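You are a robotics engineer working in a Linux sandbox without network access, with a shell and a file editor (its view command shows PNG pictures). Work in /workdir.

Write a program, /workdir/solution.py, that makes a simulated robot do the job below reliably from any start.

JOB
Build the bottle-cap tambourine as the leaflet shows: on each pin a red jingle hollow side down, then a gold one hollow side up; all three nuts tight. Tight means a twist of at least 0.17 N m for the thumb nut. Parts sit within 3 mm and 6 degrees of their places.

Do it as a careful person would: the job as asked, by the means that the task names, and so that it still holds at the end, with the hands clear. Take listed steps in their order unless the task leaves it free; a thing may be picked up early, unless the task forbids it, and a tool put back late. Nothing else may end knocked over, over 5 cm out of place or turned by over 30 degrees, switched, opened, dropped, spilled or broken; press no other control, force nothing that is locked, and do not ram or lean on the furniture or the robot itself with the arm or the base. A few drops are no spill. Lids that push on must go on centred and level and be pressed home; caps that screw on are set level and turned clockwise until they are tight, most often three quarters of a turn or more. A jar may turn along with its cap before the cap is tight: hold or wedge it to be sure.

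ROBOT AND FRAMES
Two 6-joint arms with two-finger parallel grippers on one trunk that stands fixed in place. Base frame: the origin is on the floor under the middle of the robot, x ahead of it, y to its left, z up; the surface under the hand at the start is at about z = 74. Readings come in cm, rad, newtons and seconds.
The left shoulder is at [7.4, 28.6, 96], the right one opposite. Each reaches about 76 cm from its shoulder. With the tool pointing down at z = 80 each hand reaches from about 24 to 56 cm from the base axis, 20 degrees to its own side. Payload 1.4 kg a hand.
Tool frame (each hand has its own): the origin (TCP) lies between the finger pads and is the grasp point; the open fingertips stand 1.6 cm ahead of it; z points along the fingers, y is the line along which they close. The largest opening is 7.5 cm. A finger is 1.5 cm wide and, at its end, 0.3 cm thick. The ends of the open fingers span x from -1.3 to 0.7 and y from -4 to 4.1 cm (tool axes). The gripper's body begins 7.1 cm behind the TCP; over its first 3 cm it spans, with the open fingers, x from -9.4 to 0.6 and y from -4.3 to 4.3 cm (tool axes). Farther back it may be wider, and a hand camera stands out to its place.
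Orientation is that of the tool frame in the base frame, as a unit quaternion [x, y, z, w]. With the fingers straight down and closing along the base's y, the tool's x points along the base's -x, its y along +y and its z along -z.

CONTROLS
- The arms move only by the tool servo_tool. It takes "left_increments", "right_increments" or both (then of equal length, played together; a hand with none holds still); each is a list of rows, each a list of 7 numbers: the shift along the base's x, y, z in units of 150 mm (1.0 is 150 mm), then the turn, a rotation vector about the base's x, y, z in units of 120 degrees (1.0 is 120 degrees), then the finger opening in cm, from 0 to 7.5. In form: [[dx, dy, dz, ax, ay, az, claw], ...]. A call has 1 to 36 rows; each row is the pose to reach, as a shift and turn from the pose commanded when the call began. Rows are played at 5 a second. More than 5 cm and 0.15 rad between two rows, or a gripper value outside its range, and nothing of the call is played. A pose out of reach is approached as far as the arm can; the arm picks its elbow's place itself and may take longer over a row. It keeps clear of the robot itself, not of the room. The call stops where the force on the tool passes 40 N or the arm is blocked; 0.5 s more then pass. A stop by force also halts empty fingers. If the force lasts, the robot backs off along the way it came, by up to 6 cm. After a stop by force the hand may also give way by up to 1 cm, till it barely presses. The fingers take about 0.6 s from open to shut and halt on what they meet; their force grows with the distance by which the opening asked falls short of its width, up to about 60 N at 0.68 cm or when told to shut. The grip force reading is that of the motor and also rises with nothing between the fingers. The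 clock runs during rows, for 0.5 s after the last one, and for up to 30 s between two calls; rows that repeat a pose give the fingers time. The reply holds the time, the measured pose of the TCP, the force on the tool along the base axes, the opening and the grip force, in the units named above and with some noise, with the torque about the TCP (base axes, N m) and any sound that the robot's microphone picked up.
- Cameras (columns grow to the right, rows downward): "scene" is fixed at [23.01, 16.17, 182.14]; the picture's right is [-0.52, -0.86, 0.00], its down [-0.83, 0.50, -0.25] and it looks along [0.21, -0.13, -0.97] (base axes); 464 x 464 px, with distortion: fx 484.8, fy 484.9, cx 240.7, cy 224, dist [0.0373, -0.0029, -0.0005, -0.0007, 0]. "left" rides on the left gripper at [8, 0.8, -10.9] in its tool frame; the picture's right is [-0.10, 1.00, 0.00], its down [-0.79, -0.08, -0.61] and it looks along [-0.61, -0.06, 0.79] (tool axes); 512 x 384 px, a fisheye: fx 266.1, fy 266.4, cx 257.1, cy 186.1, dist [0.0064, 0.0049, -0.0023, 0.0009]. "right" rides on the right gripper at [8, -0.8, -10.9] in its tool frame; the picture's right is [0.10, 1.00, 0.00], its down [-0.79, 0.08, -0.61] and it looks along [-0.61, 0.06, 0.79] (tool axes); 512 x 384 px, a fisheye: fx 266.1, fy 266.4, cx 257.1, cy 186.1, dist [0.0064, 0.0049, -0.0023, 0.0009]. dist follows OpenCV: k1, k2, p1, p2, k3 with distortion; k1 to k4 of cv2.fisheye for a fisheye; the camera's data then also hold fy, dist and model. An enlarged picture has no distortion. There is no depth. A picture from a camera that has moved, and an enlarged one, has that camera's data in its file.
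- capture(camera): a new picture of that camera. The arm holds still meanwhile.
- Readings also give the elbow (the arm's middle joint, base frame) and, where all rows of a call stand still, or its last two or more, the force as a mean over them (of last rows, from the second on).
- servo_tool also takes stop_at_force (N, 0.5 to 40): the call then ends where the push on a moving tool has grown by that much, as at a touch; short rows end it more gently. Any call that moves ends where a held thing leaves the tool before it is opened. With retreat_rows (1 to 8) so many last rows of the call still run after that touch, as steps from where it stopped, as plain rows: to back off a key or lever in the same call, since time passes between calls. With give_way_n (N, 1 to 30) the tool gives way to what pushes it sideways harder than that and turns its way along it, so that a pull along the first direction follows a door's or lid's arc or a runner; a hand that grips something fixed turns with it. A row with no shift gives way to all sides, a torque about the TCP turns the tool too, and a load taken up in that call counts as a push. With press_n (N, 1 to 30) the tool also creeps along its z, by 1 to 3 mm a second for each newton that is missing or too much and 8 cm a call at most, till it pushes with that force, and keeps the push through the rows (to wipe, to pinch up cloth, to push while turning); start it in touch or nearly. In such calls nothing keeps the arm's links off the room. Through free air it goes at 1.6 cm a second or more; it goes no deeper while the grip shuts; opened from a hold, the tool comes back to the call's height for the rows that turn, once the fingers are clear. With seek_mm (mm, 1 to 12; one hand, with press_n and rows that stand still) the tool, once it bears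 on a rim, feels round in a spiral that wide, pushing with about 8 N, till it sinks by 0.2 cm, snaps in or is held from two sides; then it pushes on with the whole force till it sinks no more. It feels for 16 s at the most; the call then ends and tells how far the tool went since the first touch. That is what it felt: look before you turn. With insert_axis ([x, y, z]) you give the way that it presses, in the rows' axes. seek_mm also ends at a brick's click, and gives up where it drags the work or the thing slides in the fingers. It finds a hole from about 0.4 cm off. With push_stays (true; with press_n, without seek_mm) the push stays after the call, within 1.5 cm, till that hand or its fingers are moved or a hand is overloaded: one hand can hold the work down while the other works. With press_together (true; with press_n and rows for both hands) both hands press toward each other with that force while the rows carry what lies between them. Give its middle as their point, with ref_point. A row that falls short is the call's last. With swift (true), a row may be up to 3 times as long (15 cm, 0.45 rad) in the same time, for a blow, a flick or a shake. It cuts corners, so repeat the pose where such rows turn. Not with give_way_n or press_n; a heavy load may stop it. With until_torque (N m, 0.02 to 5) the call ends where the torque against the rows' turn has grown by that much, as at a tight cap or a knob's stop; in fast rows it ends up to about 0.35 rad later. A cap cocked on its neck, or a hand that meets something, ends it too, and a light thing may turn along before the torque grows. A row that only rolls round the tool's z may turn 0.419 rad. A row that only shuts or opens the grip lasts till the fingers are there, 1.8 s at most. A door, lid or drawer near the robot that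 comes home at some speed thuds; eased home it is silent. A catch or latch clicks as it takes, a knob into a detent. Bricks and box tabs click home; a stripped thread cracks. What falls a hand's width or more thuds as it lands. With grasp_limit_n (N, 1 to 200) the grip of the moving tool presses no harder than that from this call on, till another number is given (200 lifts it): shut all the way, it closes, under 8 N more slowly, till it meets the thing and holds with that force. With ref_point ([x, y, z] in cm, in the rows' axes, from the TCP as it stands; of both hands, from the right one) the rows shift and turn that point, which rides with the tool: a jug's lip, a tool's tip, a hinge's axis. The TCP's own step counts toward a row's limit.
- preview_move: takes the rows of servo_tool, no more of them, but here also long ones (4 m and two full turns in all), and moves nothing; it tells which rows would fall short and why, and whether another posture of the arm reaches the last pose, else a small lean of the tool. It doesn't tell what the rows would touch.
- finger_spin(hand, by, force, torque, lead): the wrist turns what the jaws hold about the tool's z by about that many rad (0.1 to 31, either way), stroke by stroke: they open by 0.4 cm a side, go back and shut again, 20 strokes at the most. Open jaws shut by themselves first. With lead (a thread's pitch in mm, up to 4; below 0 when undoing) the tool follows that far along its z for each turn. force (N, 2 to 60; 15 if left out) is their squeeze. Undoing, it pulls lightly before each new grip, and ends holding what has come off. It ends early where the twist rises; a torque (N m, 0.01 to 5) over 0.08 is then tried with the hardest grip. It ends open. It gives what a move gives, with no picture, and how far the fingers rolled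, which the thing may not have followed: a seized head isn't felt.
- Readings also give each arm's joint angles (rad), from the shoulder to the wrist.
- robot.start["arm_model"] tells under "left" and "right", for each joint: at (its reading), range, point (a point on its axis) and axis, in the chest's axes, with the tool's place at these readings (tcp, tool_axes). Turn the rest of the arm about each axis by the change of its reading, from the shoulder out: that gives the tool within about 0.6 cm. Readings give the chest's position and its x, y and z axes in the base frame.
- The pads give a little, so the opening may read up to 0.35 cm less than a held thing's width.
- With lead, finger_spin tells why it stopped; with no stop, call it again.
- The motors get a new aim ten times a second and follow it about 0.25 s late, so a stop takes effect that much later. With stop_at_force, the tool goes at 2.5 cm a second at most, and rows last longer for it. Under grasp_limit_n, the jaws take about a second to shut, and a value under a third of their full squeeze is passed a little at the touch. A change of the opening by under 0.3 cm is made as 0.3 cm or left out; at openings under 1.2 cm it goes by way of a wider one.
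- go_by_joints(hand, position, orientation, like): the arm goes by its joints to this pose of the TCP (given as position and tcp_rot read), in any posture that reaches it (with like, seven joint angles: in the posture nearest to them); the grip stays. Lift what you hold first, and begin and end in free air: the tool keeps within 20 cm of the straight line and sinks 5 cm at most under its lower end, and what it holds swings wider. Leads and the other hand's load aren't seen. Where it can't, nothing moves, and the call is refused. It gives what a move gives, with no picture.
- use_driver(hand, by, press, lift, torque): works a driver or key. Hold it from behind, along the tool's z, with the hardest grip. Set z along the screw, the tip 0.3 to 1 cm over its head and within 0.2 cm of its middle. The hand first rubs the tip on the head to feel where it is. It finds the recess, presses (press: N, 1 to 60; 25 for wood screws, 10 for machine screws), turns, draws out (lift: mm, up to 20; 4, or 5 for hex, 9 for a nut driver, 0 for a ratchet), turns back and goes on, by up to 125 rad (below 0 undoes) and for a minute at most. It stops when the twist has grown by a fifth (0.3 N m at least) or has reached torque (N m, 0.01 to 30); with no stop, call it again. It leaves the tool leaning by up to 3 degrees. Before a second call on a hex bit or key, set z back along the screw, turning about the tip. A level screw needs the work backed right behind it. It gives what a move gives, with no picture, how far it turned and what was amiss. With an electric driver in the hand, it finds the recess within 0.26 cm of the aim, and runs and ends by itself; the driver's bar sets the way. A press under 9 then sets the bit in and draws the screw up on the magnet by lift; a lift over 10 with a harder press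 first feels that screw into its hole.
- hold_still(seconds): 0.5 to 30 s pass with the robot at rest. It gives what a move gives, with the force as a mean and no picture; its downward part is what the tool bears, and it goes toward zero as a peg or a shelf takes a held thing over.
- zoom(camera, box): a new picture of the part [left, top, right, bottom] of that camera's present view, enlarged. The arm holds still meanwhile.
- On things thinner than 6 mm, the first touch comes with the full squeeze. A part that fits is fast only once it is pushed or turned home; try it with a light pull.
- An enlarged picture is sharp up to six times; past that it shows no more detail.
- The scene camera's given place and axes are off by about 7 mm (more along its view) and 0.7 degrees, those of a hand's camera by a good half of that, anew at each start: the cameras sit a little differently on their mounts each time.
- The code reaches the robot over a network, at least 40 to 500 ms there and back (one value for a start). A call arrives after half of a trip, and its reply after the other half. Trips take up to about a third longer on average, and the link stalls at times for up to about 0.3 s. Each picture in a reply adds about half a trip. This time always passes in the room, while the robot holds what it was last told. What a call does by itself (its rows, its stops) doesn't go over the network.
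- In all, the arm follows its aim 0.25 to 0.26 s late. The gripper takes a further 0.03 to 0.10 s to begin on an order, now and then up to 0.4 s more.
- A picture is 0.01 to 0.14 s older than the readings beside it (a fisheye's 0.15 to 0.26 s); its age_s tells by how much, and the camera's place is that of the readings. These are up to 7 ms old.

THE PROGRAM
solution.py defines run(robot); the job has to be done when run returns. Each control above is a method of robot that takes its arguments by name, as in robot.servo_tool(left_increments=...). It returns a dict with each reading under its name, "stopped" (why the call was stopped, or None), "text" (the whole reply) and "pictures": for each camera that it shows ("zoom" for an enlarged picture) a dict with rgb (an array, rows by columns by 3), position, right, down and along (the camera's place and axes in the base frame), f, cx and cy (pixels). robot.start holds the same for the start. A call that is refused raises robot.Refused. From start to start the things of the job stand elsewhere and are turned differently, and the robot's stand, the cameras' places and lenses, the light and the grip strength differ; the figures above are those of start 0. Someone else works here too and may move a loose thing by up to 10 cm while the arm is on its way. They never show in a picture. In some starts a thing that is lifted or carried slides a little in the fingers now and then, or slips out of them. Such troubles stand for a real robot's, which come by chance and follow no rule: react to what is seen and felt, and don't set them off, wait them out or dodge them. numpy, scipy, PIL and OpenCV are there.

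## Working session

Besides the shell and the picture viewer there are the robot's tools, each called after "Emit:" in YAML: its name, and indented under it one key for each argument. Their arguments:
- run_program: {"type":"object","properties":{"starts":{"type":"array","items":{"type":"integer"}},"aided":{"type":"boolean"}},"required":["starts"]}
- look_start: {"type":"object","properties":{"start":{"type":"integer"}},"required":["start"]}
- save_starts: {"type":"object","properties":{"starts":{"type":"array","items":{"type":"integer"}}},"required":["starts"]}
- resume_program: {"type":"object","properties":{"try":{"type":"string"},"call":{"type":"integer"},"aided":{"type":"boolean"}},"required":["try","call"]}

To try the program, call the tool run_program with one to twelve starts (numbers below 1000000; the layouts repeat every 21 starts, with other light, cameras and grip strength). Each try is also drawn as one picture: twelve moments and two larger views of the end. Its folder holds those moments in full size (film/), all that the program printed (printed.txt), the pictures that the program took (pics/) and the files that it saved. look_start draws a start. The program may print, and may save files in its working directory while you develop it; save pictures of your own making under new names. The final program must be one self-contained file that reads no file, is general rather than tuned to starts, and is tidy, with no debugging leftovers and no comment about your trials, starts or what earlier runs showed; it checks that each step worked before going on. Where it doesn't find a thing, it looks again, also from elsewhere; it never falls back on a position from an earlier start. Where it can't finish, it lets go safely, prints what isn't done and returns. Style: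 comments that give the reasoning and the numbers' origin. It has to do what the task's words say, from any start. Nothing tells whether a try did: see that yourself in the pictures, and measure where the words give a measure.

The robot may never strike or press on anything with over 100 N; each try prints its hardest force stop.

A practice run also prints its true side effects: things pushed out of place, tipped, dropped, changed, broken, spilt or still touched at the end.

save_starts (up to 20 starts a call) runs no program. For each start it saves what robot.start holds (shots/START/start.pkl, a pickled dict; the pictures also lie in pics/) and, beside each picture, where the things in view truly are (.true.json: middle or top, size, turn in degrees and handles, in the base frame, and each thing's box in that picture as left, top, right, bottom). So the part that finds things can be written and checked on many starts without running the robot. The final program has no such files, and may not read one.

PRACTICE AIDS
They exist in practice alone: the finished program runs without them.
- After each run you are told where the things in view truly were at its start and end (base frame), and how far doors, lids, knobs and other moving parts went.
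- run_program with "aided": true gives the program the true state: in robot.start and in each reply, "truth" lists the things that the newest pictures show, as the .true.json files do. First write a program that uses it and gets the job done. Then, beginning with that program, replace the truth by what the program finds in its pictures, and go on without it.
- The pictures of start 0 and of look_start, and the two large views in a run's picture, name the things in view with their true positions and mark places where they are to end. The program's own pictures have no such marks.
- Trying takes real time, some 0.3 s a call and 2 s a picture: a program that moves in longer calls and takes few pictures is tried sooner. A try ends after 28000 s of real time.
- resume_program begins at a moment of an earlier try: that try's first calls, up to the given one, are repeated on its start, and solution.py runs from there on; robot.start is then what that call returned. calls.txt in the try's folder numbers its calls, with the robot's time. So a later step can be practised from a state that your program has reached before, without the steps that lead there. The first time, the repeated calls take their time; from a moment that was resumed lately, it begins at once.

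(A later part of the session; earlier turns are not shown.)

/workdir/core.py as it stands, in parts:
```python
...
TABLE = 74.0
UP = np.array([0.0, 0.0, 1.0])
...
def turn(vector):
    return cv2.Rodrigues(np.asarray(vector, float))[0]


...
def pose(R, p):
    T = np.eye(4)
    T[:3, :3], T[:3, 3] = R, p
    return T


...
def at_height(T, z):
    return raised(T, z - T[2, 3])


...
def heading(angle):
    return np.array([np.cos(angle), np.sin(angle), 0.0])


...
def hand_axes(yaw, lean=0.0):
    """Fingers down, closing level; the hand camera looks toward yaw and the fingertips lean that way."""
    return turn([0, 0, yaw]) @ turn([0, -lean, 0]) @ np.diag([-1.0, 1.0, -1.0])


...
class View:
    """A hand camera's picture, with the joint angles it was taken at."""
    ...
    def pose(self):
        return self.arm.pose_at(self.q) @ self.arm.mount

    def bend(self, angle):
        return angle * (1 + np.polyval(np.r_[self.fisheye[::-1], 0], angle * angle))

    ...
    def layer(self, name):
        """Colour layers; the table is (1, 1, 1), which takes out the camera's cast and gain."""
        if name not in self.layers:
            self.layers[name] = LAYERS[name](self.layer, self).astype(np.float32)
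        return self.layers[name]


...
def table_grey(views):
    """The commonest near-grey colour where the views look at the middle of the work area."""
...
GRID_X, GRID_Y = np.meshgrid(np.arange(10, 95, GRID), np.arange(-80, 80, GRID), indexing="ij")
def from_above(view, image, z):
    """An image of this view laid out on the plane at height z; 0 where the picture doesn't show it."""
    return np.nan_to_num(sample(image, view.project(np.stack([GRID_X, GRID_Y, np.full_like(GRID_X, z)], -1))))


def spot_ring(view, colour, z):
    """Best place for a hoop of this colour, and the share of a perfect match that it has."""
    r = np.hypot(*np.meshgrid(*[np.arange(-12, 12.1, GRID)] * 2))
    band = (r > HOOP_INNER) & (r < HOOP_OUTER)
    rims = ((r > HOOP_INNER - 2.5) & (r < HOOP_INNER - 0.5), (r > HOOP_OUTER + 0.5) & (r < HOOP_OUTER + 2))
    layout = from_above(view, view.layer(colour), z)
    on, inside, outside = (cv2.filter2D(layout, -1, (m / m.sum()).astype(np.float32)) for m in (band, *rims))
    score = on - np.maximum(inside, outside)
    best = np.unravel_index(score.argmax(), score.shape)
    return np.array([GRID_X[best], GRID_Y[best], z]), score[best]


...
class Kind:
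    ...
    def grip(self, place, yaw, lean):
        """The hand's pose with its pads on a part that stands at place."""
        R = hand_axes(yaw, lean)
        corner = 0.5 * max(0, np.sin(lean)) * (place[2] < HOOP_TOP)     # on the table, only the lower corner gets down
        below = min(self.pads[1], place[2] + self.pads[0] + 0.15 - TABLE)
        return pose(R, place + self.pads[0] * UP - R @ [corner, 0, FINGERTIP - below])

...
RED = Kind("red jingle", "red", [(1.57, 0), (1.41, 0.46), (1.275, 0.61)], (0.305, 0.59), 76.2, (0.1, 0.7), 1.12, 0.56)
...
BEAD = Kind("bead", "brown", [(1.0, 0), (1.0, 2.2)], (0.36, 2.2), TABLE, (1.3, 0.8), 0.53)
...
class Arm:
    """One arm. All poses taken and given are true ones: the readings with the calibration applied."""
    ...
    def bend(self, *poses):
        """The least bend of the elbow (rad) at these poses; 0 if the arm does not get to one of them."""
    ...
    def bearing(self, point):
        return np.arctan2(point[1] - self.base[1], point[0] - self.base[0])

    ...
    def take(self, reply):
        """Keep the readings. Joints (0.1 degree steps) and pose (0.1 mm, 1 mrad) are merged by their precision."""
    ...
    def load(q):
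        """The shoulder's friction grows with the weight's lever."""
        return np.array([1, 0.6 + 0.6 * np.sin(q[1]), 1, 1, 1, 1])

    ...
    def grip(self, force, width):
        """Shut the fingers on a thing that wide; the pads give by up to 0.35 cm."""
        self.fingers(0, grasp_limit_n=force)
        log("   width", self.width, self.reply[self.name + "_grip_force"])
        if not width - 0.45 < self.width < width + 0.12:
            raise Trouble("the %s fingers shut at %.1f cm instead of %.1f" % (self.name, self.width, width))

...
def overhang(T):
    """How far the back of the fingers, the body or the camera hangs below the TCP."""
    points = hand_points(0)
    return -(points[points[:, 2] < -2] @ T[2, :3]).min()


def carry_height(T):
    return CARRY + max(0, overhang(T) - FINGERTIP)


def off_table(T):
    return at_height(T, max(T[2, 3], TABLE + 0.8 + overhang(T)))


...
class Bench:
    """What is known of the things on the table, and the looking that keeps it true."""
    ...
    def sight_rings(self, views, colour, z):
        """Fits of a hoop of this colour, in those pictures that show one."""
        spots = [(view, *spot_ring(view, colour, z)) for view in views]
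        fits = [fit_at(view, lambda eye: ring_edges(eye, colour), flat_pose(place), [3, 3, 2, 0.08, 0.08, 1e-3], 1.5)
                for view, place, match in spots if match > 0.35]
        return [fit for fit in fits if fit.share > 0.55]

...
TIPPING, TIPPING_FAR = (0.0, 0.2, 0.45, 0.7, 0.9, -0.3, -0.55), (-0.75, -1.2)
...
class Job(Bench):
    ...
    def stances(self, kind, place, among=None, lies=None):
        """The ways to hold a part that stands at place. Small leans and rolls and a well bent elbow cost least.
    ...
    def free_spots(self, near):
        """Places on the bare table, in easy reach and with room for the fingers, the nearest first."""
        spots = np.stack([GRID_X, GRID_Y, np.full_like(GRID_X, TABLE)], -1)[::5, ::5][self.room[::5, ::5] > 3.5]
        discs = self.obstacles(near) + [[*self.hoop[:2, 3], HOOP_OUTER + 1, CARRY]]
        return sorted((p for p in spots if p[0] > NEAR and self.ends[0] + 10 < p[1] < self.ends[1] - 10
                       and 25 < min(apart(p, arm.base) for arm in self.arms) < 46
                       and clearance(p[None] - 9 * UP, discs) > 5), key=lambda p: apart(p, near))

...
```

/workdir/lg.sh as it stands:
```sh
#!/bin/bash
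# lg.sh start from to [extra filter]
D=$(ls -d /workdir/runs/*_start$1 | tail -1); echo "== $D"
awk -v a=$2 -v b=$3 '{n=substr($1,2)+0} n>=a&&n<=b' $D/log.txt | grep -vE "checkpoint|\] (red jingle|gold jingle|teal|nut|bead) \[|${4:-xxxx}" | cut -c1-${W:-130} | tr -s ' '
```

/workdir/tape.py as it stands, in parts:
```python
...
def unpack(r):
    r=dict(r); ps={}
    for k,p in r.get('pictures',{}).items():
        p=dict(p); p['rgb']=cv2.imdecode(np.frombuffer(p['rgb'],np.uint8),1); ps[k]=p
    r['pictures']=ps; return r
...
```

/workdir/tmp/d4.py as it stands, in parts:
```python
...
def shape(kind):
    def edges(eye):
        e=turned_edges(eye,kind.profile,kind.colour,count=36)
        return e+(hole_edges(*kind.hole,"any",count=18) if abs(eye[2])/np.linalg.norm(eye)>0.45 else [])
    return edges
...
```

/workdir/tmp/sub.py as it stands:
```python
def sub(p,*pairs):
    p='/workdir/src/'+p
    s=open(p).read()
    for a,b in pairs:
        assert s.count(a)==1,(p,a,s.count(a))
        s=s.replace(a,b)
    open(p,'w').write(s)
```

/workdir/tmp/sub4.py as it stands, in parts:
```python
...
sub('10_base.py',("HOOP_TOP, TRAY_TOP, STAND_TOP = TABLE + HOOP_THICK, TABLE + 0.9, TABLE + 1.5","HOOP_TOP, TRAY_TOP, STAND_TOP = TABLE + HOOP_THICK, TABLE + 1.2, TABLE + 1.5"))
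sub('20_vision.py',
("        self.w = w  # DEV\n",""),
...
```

View /workdir/tmp/m.png

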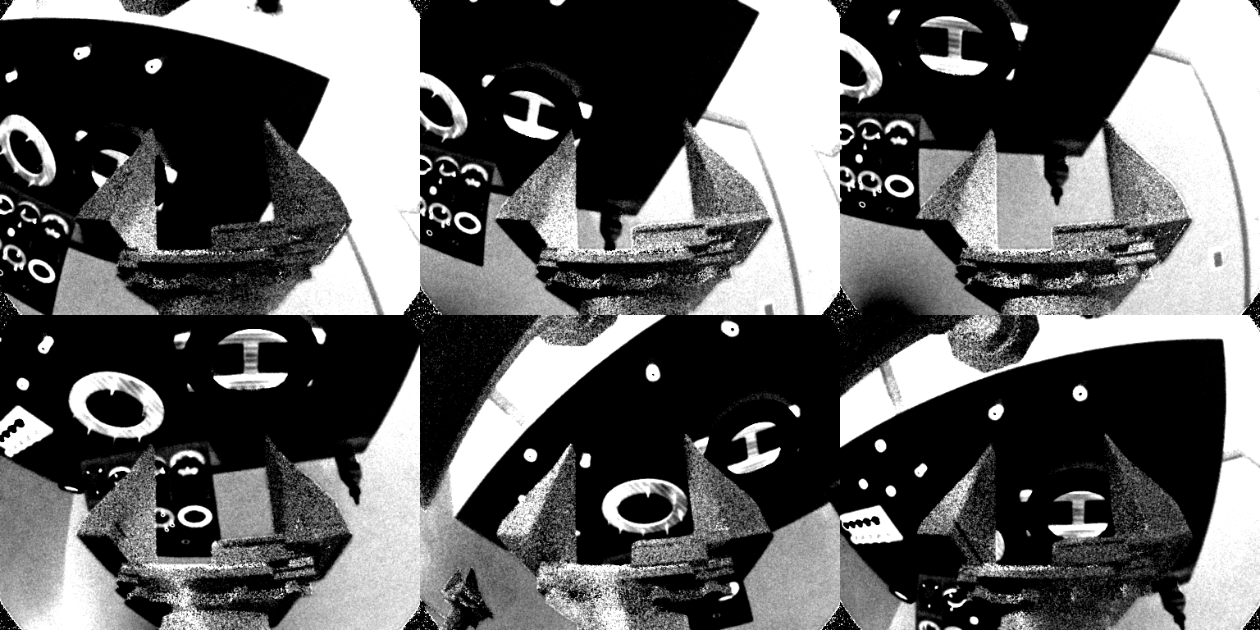

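```bash
cd /workdir && cat > tmp/e.py <<'EOF'
from sub import sub
sub('20_vision.py',('''    """Best place for a hoop of this colour, and the share of a perfect match that it has."""
''','''    """Best place for a hoop of this colour near height z, and the share of a perfect match that it has.

    To an arm that is not yet calibrated the hoop may seem some cm higher or lower than it is.
    """
'''),('''    layout = from_above(view, view.layer(colour), z)
    on, inside, outside = (cv2.filter2D(layout, -1, (m / m.sum()).astype(np.float32)) for m in (band, *rims))
    score = on - np.maximum(inside, outside)
    best = np.unravel_index(score.argmax(), score.shape)
    return np.array([GRID_X[best], GRID_Y[best], z]), score[best]
''','''    heights, scores = z + np.arange(-7.5, 8, 1.5), []
    for height in heights:
        layout = from_above(view, view.layer(colour), height)
        on, inside, outside = (cv2.filter2D(layout, -1, (m / m.sum()).astype(np.float32)) for m in (band, *rims))
        scores.append(on - np.maximum(inside, outside))
    level, row, column = np.unravel_index(np.argmax(scores), np.shape(scores))
    return np.array([GRID_X[row, column], GRID_Y[row, column], heights[level]]), scores[level][row, column]
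'''))
EOF
cp core.py tmp/core_old.py; (cd tmp && python3 e.py) && ./build.sh && cat > tmp/off3.py <<'EOF'
import sys,glob,pickle,time; sys.path.insert(0,'/workdir'); sys.path.insert(0,'/workdir/tmp')
import core, core_old, numpy as np
from tape import unpack
np.set_printoptions(precision=1,suppress=True,linewidth=200)
def head(path,n=60):
    out=[]
    with open(path,'rb') as f:
        for _ in range(n):
            try: out.append(pickle.load(f))
            except Exception: break
    return out
class R: pass
ds=sorted(glob.glob('/workdir/runs/0[23]*/tape.pkl'))[int(sys.argv[1]):int(sys.argv[2])]
for d in ds:
    tp=head(d); r=R(); r.start=unpack(tp[0][2])
    if r.start.get('t',0)>1 or 'arm_model' not in r.start: continue
    b=core.Bench(r); wide={a:[] for a in b.arms}
    for name,kw,rep in tp[1:]:
        if isinstance(rep,str): continue
        if name=='servo_tool':
            for a in b.arms:
                if a.name+'_increments' in kw: a.take(rep)
        if name=='capture':
            a=getattr(b,kw['camera'])
            if len(wide[a])<6: wide[a].append(core.View(a,unpack(rep)['pictures'][a.name]))
    line=d.split('/')[-2]
    for a in b.arms:
        if not wide[a]: continue
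        a.grey=core.table_grey(wide[a])
        for colour,z in (('wood',74.9),('teal',76.4)):
            new=b.sight_rings(wide[a],colour,z); old=core_old.Bench.sight_rings(b,wide[a],colour,z)
            P=np.array([f.pose[:3,3] for f in new]).reshape(-1,3)
            sp=np.linalg.norm(P[:,:2]-np.median(P[:,:2],0),axis=1).max() if len(P) else 0
            line+=' | %s %s %d>%d sp%4.1f dz%5.1f'%(a.name[0],colour[0],len(old),len(new),sp,(P[:,2]-z)[np.abs(P[:,2]-z).argmax()] if len(P) else 0)
    print(line,flush=True)
EOF
ls runs/0[23]*/tape.pkl | wc -l; (./py tmp/off3.py -60 -30 > tmp/o1.txt & ./py tmp/off3.py -30 999 > tmp/o2.txt; wait); cat tmp/o1.txt tmp/o2.txt
```

```text
88
027_start100 | l w 3>3 sp 1.3 dz  1.2 | l t 2>2 sp 0.6 dz  0.8 | r w 4>4 sp 1.6 dz -1.4 | r t 0>0 sp 0.0 dz  0.0
027_start44 | l w 4>4 sp 2.7 dz -1.7 | l t 4>4 sp 2.6 dz -1.9 | r w 3>3 sp 0.9 dz -0.7 | r t 1>1 sp 0.0 dz  0.6
027_start50 | l w 3>3 sp 1.1 dz  0.7 | l t 4>4 sp 1.1 dz  0.7 | r w 1>1 sp 0.0 dz -0.2 | r t 0>0 sp 0.0 dz  0.0
027_start51 | l w 4>4 sp 2.9 dz  1.5 | l t 2>3 sp 2.8 dz -2.0 | r w 3>3 sp 0.6 dz  0.8 | r t 1>1 sp 0.0 dz  0.4
027_start56 | l w 3>3 sp 0.6 dz -1.1 | l t 3>3 sp 0.7 dz -0.7 | r w 4>4 sp 1.0 dz  1.3 | r t 1>1 sp 0.0 dz  1.8
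027_start58 | l w 3>3 sp 1.2 dz -1.3 | l t 2>2 sp 0.6 dz  0.7 | r w 4>4 sp 2.1 dz -1.3 | r t 1>1 sp 0.0 dz -2.0
027_start59 | l w 4>4 sp 1.0 dz -1.5 | l t 4>4 sp 0.9 dz  1.2 | r w 2>3 sp 2.7 dz -3.4 | r t 0>1 sp 0.0 dz -4.6
027_start60 | l w 4>4 sp 2.1 dz  0.7 | l t 3>3 sp 1.6 dz -0.9 | r w 3>3 sp 2.8 dz  0.7 | r t 1>1 sp 0.0 dz -1.6
027_start61 | l w 4>4 sp 0.7 dz -1.8 | l t 4>4 sp 0.6 dz -1.5 | r w 3>3 sp 1.1 dz  1.8 | r t 0>0 sp 0.0 dz  0.0
027_start77 | l w 3>3 sp 0.6 dz -1.5 | l t 3>3 sp 0.4 dz -1.1 | r w 4>4 sp 1.0 dz  1.1 | r t 1>1 sp 0.0 dz  1.6
027_start79 | l w 3>3 sp 1.4 dz -1.2 | l t 2>2 sp 0.6 dz  0.6 | r w 4>4 sp 2.1 dz -1.0 | r t 1>1 sp 0.0 dz -1.5
027_start80 | l w 4>4 sp 1.0 dz -1.4 | l t 4>4 sp 0.9 dz  1.6 | r w 2>3 sp 2.9 dz -3.2 | r t 0>1 sp 0.0 dz -5.0
028_start105 | l w 6>6 sp 8.1 dz  1.3 | l t 4>4 sp 2.1 dz -2.2 | r w 4>4 sp 1.1 dz  1.2 | r t 1>1 sp 0.0 dz  1.8
028_start106 | l w 3>3 sp 1.8 dz  1.8 | l t 3>3 sp 1.2 dz  1.3 | r w 6>6 sp 2.2 dz  0.8 | r t 3>3 sp 1.3 dz  0.4
028_start107 | l w 6>6 sp 3.8 dz -1.8 | l t 4>4 sp 2.4 dz -1.7 | r w 3>3 sp 1.1 dz -0.4 | r t 1>1 sp 0.0 dz  0.4
028_start108 | l w 4>4 sp 0.5 dz  1.6 | l t 4>4 sp 0.6 dz  1.1 | r w 3>3 sp 0.7 dz -0.5 | r t 1>1 sp 0.0 dz -0.7
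028_start109 | l w 6>6 sp11.7 dz -0.8 | l t 4>4 sp 1.3 dz -0.9 | r w 2>2 sp 0.3 dz  1.8 | r t 0>1 sp 0.0 dz  2.7
028_start110 | l w 6>6 sp11.8 dz -1.6 | l t 4>4 sp 1.9 dz -1.8 | r w 2>4 sp 1.0 dz -2.6 | r t 0>1 sp 0.0 dz -3.1
028_start111 | l w 4>4 sp 0.8 dz -1.3 | l t 4>4 sp 0.7 dz -0.7 | r w 6>6 sp 9.1 dz -1.2 | r t 1>1 sp 0.0 dz  0.7
028_start112 | l w 3>3 sp 1.2 dz -1.4 | l t 2>3 sp 1.1 dz -0.4 | r w 4>4 sp 2.4 dz -1.1 | r t 0>1 sp 0.0 dz  0.6
028_start113 | l w 5>6 sp 7.4 dz -1.2 | l t 4>4 sp 1.0 dz -0.5 | r w 1>1 sp 0.0 dz -0.8 | r t 1>1 sp 0.0 dz -2.2
028_start114 | l w 6>6 sp 8.1 dz  1.5 | l t 3>4 sp 3.2 dz -2.1 | r w 2>3 sp 1.4 dz  1.7 | r t 0>0 sp 0.0 dz  0.0
028_start115 | l w 6>6 sp 2.2 dz  1.0 | l t 6>6 sp 2.0 dz  0.8 | r w 2>2 sp 0.8 dz  1.0 | r t 1>1 sp 0.0 dz  0.4
028_start116 | l w 6>6 sp 8.2 dz -1.2 | l t 4>4 sp 1.5 dz -0.6 | r w 4>4 sp 0.9 dz  0.7 | r t 1>1 sp 0.0 dz  0.5
029_start105 | l w 6>6 sp 7.9 dz  1.3 | l t 4>4 sp 2.1 dz -2.2 | r w 4>4 sp 1.1 dz  1.1 | r t 1>1 sp 0.0 dz  1.6
029_start106 | l w 3>3 sp 1.8 dz  1.8 | l t 3>3 sp 1.2 dz  1.3 | r w 6>6 sp 2.3 dz  0.7 | r t 3>3 sp 1.5 dz  0.4
029_start108 | l w 4>4 sp 0.6 dz  1.6 | l t 4>4 sp 0.6 dz  1.1 | r w 3>3 sp 0.6 dz -0.4 | r t 1>1 sp 0.0 dz -0.9
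029_start109 | l w 6>6 sp11.5 dz -0.8 | l t 4>4 sp 1.3 dz -0.9 | r w 2>2 sp 0.4 dz  1.8 | r t 0>1 sp 0.0 dz  2.7
029_start110 | l w 6>6 sp11.7 dz -1.6 | l t 4>4 sp 1.9 dz -1.8 | r w 2>4 sp 1.0 dz -2.6 | r t 0>1 sp 0.0 dz -3.1
029_start111 | l w 4>4 sp 0.8 dz -1.3 | l t 4>4 sp 0.7 dz -0.8 | r w 6>6 sp 9.0 dz -1.1 | r t 1>1 sp 0.0 dz  0.7
029_start113 | l w 5>6 sp 7.1 dz -1.2 | l t 4>4 sp 1.1 dz -0.4 | r w 1>1 sp 0.0 dz -0.7 | r t 1>1 sp 0.0 dz -2.1
029_start115 | l w 6>6 sp14.5 dz  1.0 | l t 4>4 sp 1.5 dz  0.7 | r w 2>2 sp 0.7 dz  1.2 | r t 1>1 sp 0.0 dz  0.5
030_start117 | l w 3>5 sp 2.6 dz -3.1 | l t 3>3 sp 3.0 dz -1.2 | r w 5>5 sp 1.1 dz  1.7 | r t 2>2 sp 0.5 dz  1.0
030_start118 | l w 5>5 sp 1.8 dz  1.2 | l t 3>3 sp 1.1 dz  0.5 | r w 5>5 sp 0.8 dz -2.1 | r t 1>2 sp 0.9 dz -3.0
030_start119 | l w 5>5 sp 1.3 dz -1.6 | l t 3>3 sp 1.1 dz -0.9 | r w 5>5 sp 1.0 dz  1.9 | r t 0>1 sp 0.0 dz  2.4
030_start120 | l w 1>5 sp 2.4 dz -3.3 | l t 2>4 sp 1.6 dz -2.4 | r w 4>4 sp 1.4 dz -2.2 | r t 0>0 sp 0.0 dz  0.0
030_start121 | l w 3>4 sp 1.2 dz -2.6 | l t 2>2 sp 0.6 dz  0.5 | r w 6>6 sp 1.8 dz -2.2 | r t 0>1 sp 0.0 dz -6.4
030_start122 | l w 5>5 sp 1.8 dz -2.6 | l t 4>4 sp 1.3 dz -0.6 | r w 3>5 sp 3.0 dz -3.8 | r t 1>2 sp 2.0 dz -5.1
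030_start123 | l w 5>5 sp 1.9 dz -1.9 | l t 3>3 sp 1.8 dz -1.4 | r w 5>5 sp 2.4 dz -2.5 | r t 1>2 sp 1.6 dz -2.4
030_start124 | l w 5>5 sp 1.1 dz -1.6 | l t 5>5 sp 0.8 dz -1.0 | r w 4>4 sp 1.2 dz  1.8 | r t 0>2 sp 1.0 dz  3.1
030_start125 | l w 5>5 sp 0.4 dz -0.8 | l t 4>4 sp 0.7 dz -1.5 | r w 3>3 sp 1.5 dz -1.7 | r t 1>1 sp 0.0 dz -1.6
030_start129 | l w 4>4 sp 1.0 dz  1.6 | l t 4>4 sp 0.9 dz  0.8 | r w 4>4 sp 0.7 dz -0.4 | r t 2>2 sp 0.6 dz -0.6
030_start130 | l w 6>6 sp 0.7 dz -0.8 | l t 5>5 sp 1.0 dz -1.0 | r w 4>4 sp 1.5 dz  1.5 | r t 0>1 sp 0.0 dz  2.3
030_start136 | l w 6>6 sp 1.7 dz  1.7 | l t 5>5 sp 2.0 dz  1.3 | r w 3>3 sp 1.2 dz -0.6 | r t 2>2 sp 1.4 dz -1.4
032_start191 | l w 5>5 sp 3.2 dz -2.1 | l t 4>4 sp 2.6 dz -2.1 | r w 4>4 sp 0.6 dz  0.7 | r t 2>2 sp 0.2 dz  1.1
032_start192 | l w 4>4 sp 1.1 dz -1.4 | l t 4>4 sp 1.1 dz -0.5 | r w 5>5 sp 0.8 dz -1.3 | r t 2>2 sp 0.6 dz -2.0
032_start193 | l w 6>6 sp 0.8 dz -1.6 | l t 4>4 sp 0.8 dz -1.7 | r w 3>3 sp 1.7 dz  2.1 | r t 1>2 sp 0.9 dz  3.0
032_start194 | l w 4>4 sp 1.8 dz -1.4 | l t 3>3 sp 2.1 dz -1.3 | r w 4>4 sp 1.4 dz -2.0 | r t 0>2 sp 0.7 dz -3.0
032_start195 | l w 5>5 sp 1.1 dz -1.7 | l t 3>3 sp 0.8 dz -1.0 | r w 5>5 sp 1.2 dz -1.3 | r t 2>2 sp 0.4 dz  0.8
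032_start196 | l w 4>4 sp 0.8 dz -1.9 | l t 4>4 sp 1.1 dz -0.9 | r w 5>5 sp 2.9 dz  1.3 | r t 1>2 sp 0.6 dz  0.6
032_start197 | l w 4>5 sp 1.1 dz -1.3 | l t 4>4 sp 1.3 dz  0.6 | r w 3>3 sp 2.4 dz -0.9 | r t 1>1 sp 0.0 dz -2.9
032_start198 | l w 5>5 sp 3.5 dz -1.4 | l t 2>4 sp 3.2 dz -2.4 | r w 3>4 sp 0.7 dz  1.9 | r t 1>1 sp 0.0 dz  0.8
032_start199 | l w 6>6 sp 1.5 dz  1.6 | l t 5>5 sp 1.7 dz  1.1 | r w 3>2 sp 0.6 dz  0.3 | r t 2>2 sp 0.7 dz  0.4
032_start200 | l w 5>5 sp 1.9 dz  1.2 | l t 5>5 sp 1.2 dz  0.4 | r w 3>3 sp 0.8 dz  1.4 | r t 2>2 sp 0.1 dz  1.9
033_start201 | l w 5>5 sp 3.1 dz -2.2 | l t 2>2 sp 1.3 dz -0.8 | r w 5>5 sp 1.2 dz -1.1 | r t 2>2 sp 0.6 dz -1.7
033_start202 | l w 5>5 sp 2.2 dz -1.3 | l t 4>4 sp 1.9 dz -0.4 | r w 5>5 sp 1.1 dz -1.8 | r t 1>2 sp 0.7 dz -2.7
033_start203 | l w 4>4 sp 1.3 dz -2.3 | l t 3>3 sp 0.6 dz -1.7 | r w 5>5 sp 1.1 dz  1.6 | r t 0>1 sp 0.0 dz  2.1
033_start204 | l w 0>5 sp 2.4 dz -3.3 | l t 2>4 sp 1.7 dz -2.6
033_start205 | l w 3>4 sp 1.2 dz -2.1 | l t 2>2 sp 0.6 dz  0.6 | r w 6>6 sp 1.9 dz -1.1 | r t 0>0 sp 0.0 dz  0.0
033_start206 | l w 5>5 sp 1.2 dz -2.0 | l t 4>4 sp 1.1 dz  0.9 | r w 2>4 sp 2.8 dz -3.8 | r t 1>2 sp 1.9 dz -5.2
```

```bash
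cd /workdir && cat > lg2.sh <<'EOF'
#!/bin/bash
W=${W:-150} ./lg.sh $1 ${2:-0} ${3:-9999} "held \[|hoop \[|miss \[|aimed|grip off|\] +(red jingle|gold jingle|bead|nut|teal) \[|misfits|to post| down |work place|slide"
EOF
chmod +x lg2.sh; ./lg2.sh 202 | sed 's/ jingle//' | head -120
```

```text
== /workdir/runs/033_start202
[43] ferry to [ 30. -10. 74.]
[43] bead from [32.98 -2.98 74. ] right lean 0.0 roll 0.0 t 84.4
[45] found bead 1 [0.04 0.05 0.09] share 1.00
[48] width 1.9 21.5
[60] width 3.5 25.9
[65] OK after 0 t 139.5 120.9
[66] red from [ 44.88 -14.47 76.2 ] right lean 0.0 roll 0.0 t 120.9
[68] found red 1 [0.21 0.24 0. ] share 0.96
[72] width 3.08 22.0
[74] DROPPED red row 2 of 10 [ 43.96 -13.45 83. ]
[109] stray red 41.0 -16.0 74.8 votes 8.0
[118] examined red 4 voted [ 41. -16. 75.3] fit [ 41.15 -15.76 74.96] axis [ 0.52 0.02 -0.85] share 0.58
[118] tip right lean 0.7 0.0 roll -0.3 0.0 cost 0.8 0.2 [ 35. -15. 74.] t 248.8
[120] again [-0.2 -0.06 0.01] share 0.74
[124] width 3.08 20.1
[140] examined red 4 voted [ 34.5 -15. 74.3] fit [ 34.74 -14.94 74.26] axis [-0.01 -0.04 -1. ] share 0.53
[140] tip right lean 0.0 0.0 roll 0.0 0.0 cost 0.2 0.2 [ 35. -15. 74.] t 307.6
[142] again [-0.11 -0.06 0.05] share 0.74
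[146] width 3.08 21.5
[162] examined red 4 voted [ 35. -15. 74.8] fit [ 34.93 -14.92 74.35] axis [ 0.02 -0.01 -1. ] share 0.69
[162] tip right lean 0.2 0.2 roll 0.0 0.0 cost 0.2 0.2 [ 35. -15. 74.] t 366.1
[164] again [-0.08 -0.06 0.02] share 0.67
[168] width 3.08 21.3
[184] examined red 4 voted [ 34.5 -15. 74.8] fit [ 34.77 -14.93 74.34] axis [ 0.01 0.03 -1. ] share 0.63
[184] tip right lean -0.3 -0.3 roll 0.0 0.0 cost 0.3 0.3 [ 35. -15. 74.] t 423.5
[186] again [-0.17 -0.08 0.1 ] share 0.65
[190] width 2.96 21.6
[206] examined red 4 voted [ 35. -15. 74.3] fit [ 35. -14.91 74.37] axis [ 0.01 0.02 -1. ] share 0.66
[206] tip right lean 0.0 0.0 roll 0.0 0.0 cost 0.4 0.4 [ 35. -15. 74.] t 480.0
[208] again [-0.05 -0.06 -0.07] share 0.76
[211] width 3.08 21.5
[227] examined red 4 voted [ 35. -15. 74.3] fit [ 35.04 -14.91 74.27] axis [ 0.01 -0.02 -1. ] share 0.62
[227] tip right lean 0.2 0.2 roll 0.0 0.0 cost 0.4 0.4 [ 35. -15. 74.] t 535.5
[229] again [-0.04 0.02 -0.05] share 0.69
[233] width 3.08 18.9
[239] TROUBLE no hand can set up the red at [ 35. -15.] 
[274] stray red 34.5 -15.0 74.8 votes 7.4
[285] examined red 4 voted [ 34.5 -15. 74.8] fit [ 34.83 -14.95 74.35] axis [ 0.03 0.02 -1. ] share 0.78
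[286] tip left lean 0.45 0.45 roll 0.0 0.0 cost 0.5 0.5 [ 35. -15. 74.] t 603.7
[288] again [-0.2 -0.06 0.07] share 0.76
[292] width 3.0 21.0
[309] examined red 4 voted [ 35. -15. 74.3] fit [ 34.8 -15.05 74.38] axis [ 0.02 0.03 -1. ] share 0.66
[311] tip right lean 0.45 0.45 roll 0.0 0.0 cost 0.5 0.5 [ 35. -15. 74.] t 728.8
[313] again [-0.09 -0.02 -0.06] share 0.83
[317] width 3.04 18.6
[333] examined red 4 voted [ 35. -15. 74.3] fit [ 34.99 -14.98 74.41] axis [ 0.02 -0. -1. ] share 0.66
[333] tip right lean -0.3 -0.3 roll 0.0 0.0 cost 0.5 0.5 [ 35. -15. 74.] t 786.3
[335] again [-0.15 -0.04 0.03] share 0.72
[338] width 2.96 21.2
[354] examined red 4 voted [ 35. -15. 74.3] fit [ 35.05 -14.9 74.36] axis [ 0.02 0. -1. ] share 0.59
[354] tip right lean 0.0 0.0 roll 0.0 0.0 cost 0.6 0.6 [ 35. -15. 74.] t 836.9
[356] again [-0.04 -0.07 -0.07] share 0.70
[359] width 3.04 18.5
[375] examined red 4 voted [ 35. -15. 74.8] fit [ 35.03 -14.85 74.32] axis [-0.02 0.04 -1. ] share 0.62
[375] tip right lean 0.2 0.2 roll 0.0 0.0 cost 0.6 0.6 [ 35. -15. 74.] t 893.1
[377] again [-0.12 -0.08 0.12] share 0.81
[380] width 3.0 22.1
[396] examined red 4 voted [ 35. -15. 74.8] fit [ 34.96 -14.97 74.29] axis [ 0.03 0.01 -1. ] share 0.58
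[397] tip left lean 0.45 0.45 roll 0.0 0.0 cost 0.7 0.7 [ 35. -15. 74.] t 711.5
[399] again [-0.25 0.02 0.14] share 0.76
[403] width 3.0 20.1
[409] TROUBLE no hand can set up the red at [ 35. -15.] 
[443] stray red 35.0 -15.5 74.3 votes 5.6
[453] examined red 4 voted [ 35. -15.5 74.8] fit [ 35.07 -15.21 74.42] axis [ 0.02 0.01 -1. ] share 0.58
[455] tip right lean 0.45 0.45 roll 0.0 0.0 cost 0.7 0.7 [ 35. -15. 74.] t 1078.3
[457] again [-0.13 -0.06 -0. ] share 0.87
[461] width 3.0 20.4
[477] examined red 4 voted [ 35. -15. 74.8] fit [ 35.07 -14.88 74.46] axis [ 0.02 0.01 -1. ] share 0.67
[478] tip left lean 0.7 0.0 roll 0.0 0.0 cost 0.7 0.0 [32.5 17.5 74. ] t 1020.3
[480] again [-0.29 0.04 0.01] share 0.91
[483] width 0.53 22.6
[483] TROUBLE the left fingers shut at 0.5 cm instead of 3.1 
[518] stray red 34.0 -16.5 74.3 votes 5.5
[526] examined red 3 voted [ 34. -16. 74.8] fit [ 33.94 -16.05 74.33] axis [ 0.02 0.02 -1. ] share 0.67
[526] tip right lean -0.3 -0.55 roll 0.0 0.0 cost 0.7 0.6 [ 30. -20. 74.] t 1254.8
[528] again [-0.17 -0.03 0.05] share 0.70
[531] width 3.0 21.5
[546] examined red 3 voted [ 29.5 -20.5 74.8] fit [ 29.87 -20.2 74.32] axis [ 0.02 0.01 -1. ] share 0.69
[546] tip right lean -0.55 -0.55 roll 0.0 0.0 cost 0.6 0.6 [ 30. -20. 74.] t 1309.5
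[548] again [-0.12 -0.11 0.14] share 0.65
[551] width 3.04 20.8
[566] examined red 3 voted [ 30. -20. 74.3] fit [ 29.92 -19.96 74.34] axis [ 0.03 0.01 -1. ] share 0.75
[566] tip right lean -0.55 -0.55 roll 0.0 0.0 cost 0.8 0.8 [ 30. -20. 74.] t 1363.7
[568] again [-0.11 -0.08 0.16] share 0.67
[572] width 3.04 18.3
[587] examined red 3 voted [ 30.5 -20. 74.3] fit [ 30.37 -19.89 74.26] axis [ 0.03 0.01 -1. ] share 0.59
[589] tip left lean 0.45 0.0 roll 0.0 0.0 cost 0.9 0.0 [30. 17.5 74. ] t 1199.6
[591] again [-0.32 0.02 0.24] share 0.83
[595] width 3.0 20.3
[609] examined red 3 voted [29.5 17.5 74.8] fit [29.58 17.78 74.5 ] axis [ 0.02 0.02 -1. ] share 0.54
[611] tip left lean 0.0 0.0 roll 0.0 0.0 cost 0.0 0.0 [30. 17.5 74. ] t 1484.0
[613] again [-0.17 -0.02 -0.05] share 0.72
[616] width 3.0 21.8
[630] examined red 3 voted [30. 17.5 74.3] fit [29.9 17.44 74.5 ] axis [ 0.02 0.02 -1. ] share 0.60
[632] tip left lean 0.0 0.0 roll 0.0 0.0 cost 0.2 0.2 [30. 17.5 74. ] t 1538.6
[634] again [-0.22 0.06 0.05] share 0.67
[638] width 3.04 17.4
[644] TROUBLE no hand can set up the red at [30. 18.] 
[644] GAVE UP
[645] gold from [ 49.65 -35.44 76.7 ] right lean 0.1 roll 0.0 t 1440.7
[647] found gold 1 [ 0.14 0.08 -0.06] share 0.73
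[650] width 3.08 21.7
[652] DROPPED gold row 14 of 17 [34.8 -1.27 83. ]
[687] stray red 30.0 17.5 74.3 votes 5.5
[687] stray gold 38.0 -2.5 74.8 votes 6.9
[697] examined gold 4 voted [38. -2.5 74.8] fit [38.18 -2.56 74.43] axis [-0.01 -0.01 1. ] share 0.56
[697] gold from [38.18 -2.56 74. ] right lean -0.15 roll 0.0 t 1687.7
[699] found gold 1 [-0.14 0. -0.01] share 0.96
[703] width 3.04 22.1
[713] found gold 1 [-0.07 0.04 -0.32] share 0.71
[713] OK after 0 t 1628.9 1721.8
[715] bead from [30.07 33.7 74. ] left lean 0.3 roll 0.0 t 1628.9
[717] found bead 1 [-0.06 -0.13 0.16] share 0.95
[720] width 1.9 19.1
[722] DROPPED bead row 5 of 19 [36.11 28.89 83. ]
[756] stray red 30.0 17.5 74.3 votes 5.4
[757] bead from [ 29.57 -10.09 74. ] right lean 0.3 roll 0.0 t 1808.6
[759] found bead 1 [-0.01 0.07 0.09] share 1.00
[762] width 1.9 20.7
```

```bash
cd /workdir && cat > tmp/off4.py <<'EOF'
import sys,glob,time; sys.path.insert(0,'/workdir')
import harness, core, numpy as np
from core import *
from collections import Counter
job=harness.load('/workdir/runs/033_start202/ck_239.pkl',None); job.tried=[]
job.park=lambda arm:None
Arm.has_room=lambda s,*p:True
place=job.loose[RED][-1]; print(place)
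lies=pose(turn([np.pi,0,0]),place+RED.high*UP)
firsts=job.stances(RED,place,product(job.arms,TIPPING),lies)
print(Counter((s.arm.name,s.lean) for s in firsts))
for lean in (-0.55,-0.75,-0.9,-1.0,-1.1,-1.2,-1.4):
    ss=[s for spot in job.free_spots(place)[:72:6] for s in job.stances(BEAD,spot,[(job.right,lean)])]
    print(lean,len(ss),sum(s.easy for s in ss),'overhang %.1f'%overhang(pose(hand_axes(0,lean),np.zeros(3))),[ (s.place[:2].tolist(),round(s.yaw-s.arm.bearing(s.place),1)) for s in ss if s.easy][:4])
print(job.right.limits)
# where is a far backward lean possible at all?
for lean in (-0.75,-1.0,-1.2,-1.4):
  for r in (25,30,35,40,45):
    ok=[]
    for roll in np.arange(-3,3.2,0.5):
        p=job.right.base+r*heading(0.3); p[2]=TABLE
        T=off_table(BEAD.grip(p,0.3+roll,lean))
        ok.append('%.1f'%job.right.bend(T,at_height(T,carry_height(T))))
    print(lean,r,' '.join(ok))
EOF
./py tmp/off4.py
```

```text
[ 35. -15.  74.]
Counter({('right', 0.0): 7, ('right', 0.2): 7, ('right', 0.45): 7, ('right', 0.7): 7, ('right', -0.3): 7, ('right', 0.9): 6, ('left', 0.45): 5, ('left', 0.7): 5, ('left', 0.9): 5, ('right', -0.55): 4})
-0.55 24 16 overhang 0.6 [([35.0, -15.0], np.float64(1.0)), ([30.0, -20.0], np.float64(0.0)), ([30.0, -20.0], np.float64(0.5)), ([30.0, -20.0], np.float64(-0.5))]
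-0.75 11 6 overhang 2.7 [([30.0, -20.0], np.float64(-1.0)), ([30.0, -20.0], np.float64(-1.5)), ([35.0, -27.5], np.float64(1.5)), ([35.0, -35.0], np.float64(-1.0))]
-0.9 9 4 overhang 4.2 [([30.0, -20.0], np.float64(-1.5)), ([35.0, -27.5], np.float64(1.5)), ([35.0, -35.0], np.float64(1.5)), ([35.0, -47.5], np.float64(1.5))]
-1.0 8 4 overhang 5.1 [([30.0, -20.0], np.float64(-1.5)), ([35.0, -27.5], np.float64(1.5)), ([35.0, -35.0], np.float64(1.5)), ([35.0, -47.5], np.float64(1.5))]
-1.1 4 2 overhang 6.0 [([30.0, -20.0], np.float64(-1.5)), ([35.0, -27.5], np.float64(1.5))]
-1.2 0 0 overhang 6.9 []
-1.4 0 0 overhang 8.3 []
[[-2.58 -1.54  0.03 -1.54  0.03 -2.06]
 [ 3.02  2.06  3.05  1.54  3.11  2.06]]
-0.75 25 0.0 0.0 2.4 2.0 1.7 0.0 0.0 0.0 1.7 2.0 2.4 2.9 0.0
-0.75 30 0.0 0.0 2.3 1.8 1.4 0.0 0.0 0.0 1.4 1.8 2.3 0.0 0.0
-0.75 35 0.0 0.0 2.1 1.6 0.0 0.0 0.0 0.0 0.0 1.6 2.1 0.0 0.0
-0.75 40 0.0 0.0 1.9 1.3 0.0 0.0 0.0 0.0 0.0 1.3 1.9 0.0 0.0
-0.75 45 0.0 0.0 1.7 0.9 0.0 0.0 0.0 0.0 0.0 0.9 1.7 0.0 0.0
-1.0 25 0.0 2.9 2.4 1.9 0.0 0.0 0.0 0.0 0.0 1.9 2.4 2.9 0.0
-1.0 30 0.0 0.0 2.2 1.7 0.0 0.0 0.0 0.0 0.0 1.7 2.2 0.0 0.0
-1.0 35 0.0 0.0 2.1 1.4 0.0 0.0 0.0 0.0 0.0 1.4 2.1 0.0 0.0
-1.0 40 0.0 0.0 1.9 0.0 0.0 0.0 0.0 0.0 0.0 0.0 1.9 0.0 0.0
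-1.0 45 0.0 0.0 1.7 0.0 0.0 0.0 0.0 0.0 0.0 0.0 1.7 0.0 0.0
-1.2 25 0.0 2.9 2.3 0.0 0.0 0.0 0.0 0.0 0.0 0.0 2.3 2.9 0.0
-1.2 30 0.0 0.0 2.2 0.0 0.0 0.0 0.0 0.0 0.0 0.0 2.2 0.0 0.0
-1.2 35 0.0 0.0 2.0 0.0 0.0 0.0 0.0 0.0 0.0 0.0 2.0 0.0 0.0
-1.2 40 0.0 0.0 1.9 0.0 0.0 0.0 0.0 0.0 0.0 0.0 1.9 0.0 0.0
-1.2 45 0.0 0.0 1.7 0.0 0.0 0.0 0.0 0.0 0.0 0.0 1.7 0.0 0.0
-1.4 25 0.0 0.0 2.1 0.0 0.0 0.0 0.0 0.0 0.0 0.0 2.1 0.0 0.0
-1.4 30 0.0 0.0 2.0 0.0 0.0 0.0 0.0 0.0 0.0 0.0 2.0 0.0 0.0
-1.4 35 0.0 0.0 1.9 0.0 0.0 0.0 0.0 0.0 0.0 0.0 1.9 0.0 0.0
-1.4 40 0.0 0.0 1.8 0.0 0.0 0.0 0.0 0.0 0.0 0.0 1.8 0.0 0.0
-1.4 45 0.0 0.0 1.7 0.0 0.0 0.0 0.0 0.0 0.0 0.0 1.7 0.0 0.0
```

```bash
cd /workdir && ./lg2.sh 203 | sed 's/ jingle//' | cut -c1-125
```

```text
== /workdir/runs/033_start203
[49] width 3.5 31.3
[54] OK after 0 t 118.5 94.3
[55] red from [ 47.13 -30.05 76.2 ] right lean 0.2 roll 0.0 t 94.3
[57] found red 1 [0.17 0.09 0.1 ] share 0.93
[60] width 3.01 20.2
[62] DROPPED red row 9 of 12 [51.13 -7.77 83. ]
[97] stray red 53.5 -7.5 74.8 votes 6.3
[105] examined red 4 voted [53.5 -7.5 74.8] fit [53.37 -7.8 74.94] axis [ 0.24 -0.27 0.93] share 0.50
[105] tip right lean -0.3 0.0 roll 1.9 0.0 cost 1.0 0.0 [ 37.5 -15. 74. ] t 232.4
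[108] again [-0.07 0.04 -0.16] share 0.61
[111] width 3.01 20.7
[127] examined red 4 voted [ 37.5 -15. 74.3] fit [ 37.49 -14.71 74.52] axis [-0. -0.02 1. ] share 0.51
[127] red from [ 37.49 -14.71 74. ] right lean 0.3 roll 0.0 t 292.7
[129] found red 1 [-0.09 -0.11 0.14] share 0.71
[133] width 2.97 19.8
[144] found red 1 [0.11 0.16 0.07] share 0.72
[144] OK after 0 t 173.0 331.4
[144] gold from [ 52.98 -34.98 76.7 ] right lean 0.2 roll 0.0 t 331.4
[146] found gold 1 [ 0.05 -0.03 0.05] share 0.80
[150] width 3.04 21.0
[152] DROPPED gold row 6 of 13 [ 54.13 -20.12 83. ]
[187] stray gold 68.0 36.5 76.3 votes 1.3
[196] examined gold 4 voted [70.5 37. 74.3] fit [69.4 37.22 75.16] axis [0.56 0.35 0.75] share 0.12
[196] TROUBLE no gold lies at [68. 36.] 
[229] stray gold 79.5 -5.0 77.8 votes 1.1
[229] TROUBLE no hand can look at the gold at [80. -5.] 
[263] stray gold 79.5 -10.0 77.8 votes 1.0
[265] TROUBLE no hand can look at the gold at [ 80. -10.] 
[299] stray gold 69.5 38.5 75.3 votes 1.0
[308] examined gold 4 voted [71.5 33. 74.3] fit [70.55 33.43 74.87] axis [ 0.71 -0. 0.71] share 0.15
[308] TROUBLE no gold lies at [70. 38.] 
[308] GAVE UP
[308] bead from [40.78 45.17 74. ] left lean 0.5 roll 0.0 t 675.6
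[310] found bead 1 [-0.2 -0.54 0.1 ] share 1.00
[313] width 1.85 20.0
[315] DROPPED bead row 13 of 21 [54.68 14.45 83. ]
[349] stray gold 83.0 -8.5 75.8 votes 0.9
[349] bead from [40.85 17.9 74. ] right lean 0.5 roll 0.0 t 764.9
[351] found bead 1 [-0.08 0.03 0.27] share 0.98
[354] width 1.82 20.4
[365] found bead 1 [0.04 0.08 0.02] share 0.84
[365] OK after 0 t 725.5 803.4
[365] nut from [ 61.77 -41.63 74. ] right lean 0.5 roll 0.0 t 803.4
[367] found nut 1 [ 0.02 -0.05 -0.05] share 0.86
[370] width 2.24 19.5
[372] DROPPED nut row 9 of 18 [ 61.54 -20.34 83.02]
[407] stray gold 61.5 -25.5 74.8 votes 4.5
[407] stray nut 80.0 -5.0 77.8 votes 1.5
[407] TROUBLE no hand can look at the nut at [80. -5.] 
[441] stray gold 61.5 -25.5 74.8 votes 7.5
[441] stray nut 68.0 36.5 76.3 votes 1.5
[450] examined nut 4 voted [69. 31. 75.8] fit [68.08 31.62 76.63] axis [ 0.52 -0.25 0.82] share 0.14
[450] TROUBLE no nut lies at [68. 36.] 
[483] stray gold 61.5 -25.5 74.8 votes 5.3
[483] stray nut 80.5 -10.0 77.3 votes 1.4
[485] TROUBLE no hand can look at the nut at [ 80. -10.] 
[519] stray gold 61.5 -25.5 74.8 votes 4.5
[519] stray nut 80.0 -5.0 77.8 votes 1.0
[519] TROUBLE no hand can look at the nut at [80. -5.] 
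[519] GAVE UP
[519] red from [ 46.99 -24.86 76.2 ] right lean 0.5 roll 0.0 t 1127.4
[521] found red 1 [0.07 0.09 0.09] share 0.91
[524] width 3.01 20.9
[526] DROPPED red row 4 of 16 [ 48.46 -18.82 83. ]
[561] stray red 48.0 -23.0 76.3 votes 2.2
[561] stray gold 61.5 -25.5 74.8 votes 7.4
[561] stray nut 52.5 -24.5 75.3 votes 1.2
[569] examined red 4 voted [ 48.5 -22.5 75.8] fit [ 48.41 -22.22 75.75] axis [ 0. -0. 1.] share 0.48
[570] tip right lean 0.9 0.9 roll -1.5 0.0 cost 1.8 0.9 [ 37.5 -22.5 74. ] t 1238.6
[572] again [-0.11 0.15 -0.34] share 0.39
[576] width 0.0 10.1
[576] TROUBLE the right fingers shut at 0.0 cm instead of 3.1 
[611] stray red 50.0 -21.5 74.8 votes 4.9
[611] stray gold 61.5 -25.5 74.8 votes 5.2
[611] stray nut 79.5 -10.0 77.8 votes 1.0
[619] examined red 4 voted [ 49.5 -22. 75.8] fit [ 49.45 -21.91 75.65] axis [ 0.02 -0.01 1. ] share 0.50
[619] tip right lean 0.45 0.45 roll 0.0 0.0 cost 3.9 0.5 [ 37.5 -22.5 74. ] t 1362.7
[621] again [-0.01 -0.04 -0.01] share 0.85
[624] width 3.04 19.7
[626] ARM stopped in row 9 (right hand): the held thing left the tool; the commanded pose is now the measured one []
[626] TROUBLE stopped in row 9 (right hand): the held thing left the tool; the commanded pose is now the measured one 
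[663] stray red 36.5 -22.5 74.8 votes 5.6
[663] stray gold 61.5 -25.5 74.8 votes 4.4
[663] stray nut 51.5 -23.5 77.8 votes 1.2
[673] examined red 4 voted [ 36.5 -22.5 74.3] fit [ 36.93 -22.41 74.42] axis [0. 0.02 1. ] share 0.49
[673] red from [ 36.93 -22.41 74. ] right lean 0.5 roll 0.0 t 1489.1
[675] found red 1 [-0.14 -0.09 0.15] share 0.75
[679] width 2.9 18.3
[692] found red 1 [0.09 0.09 0.06] share 0.74
[692] OK after 2 t 1428.3 1533.5
```

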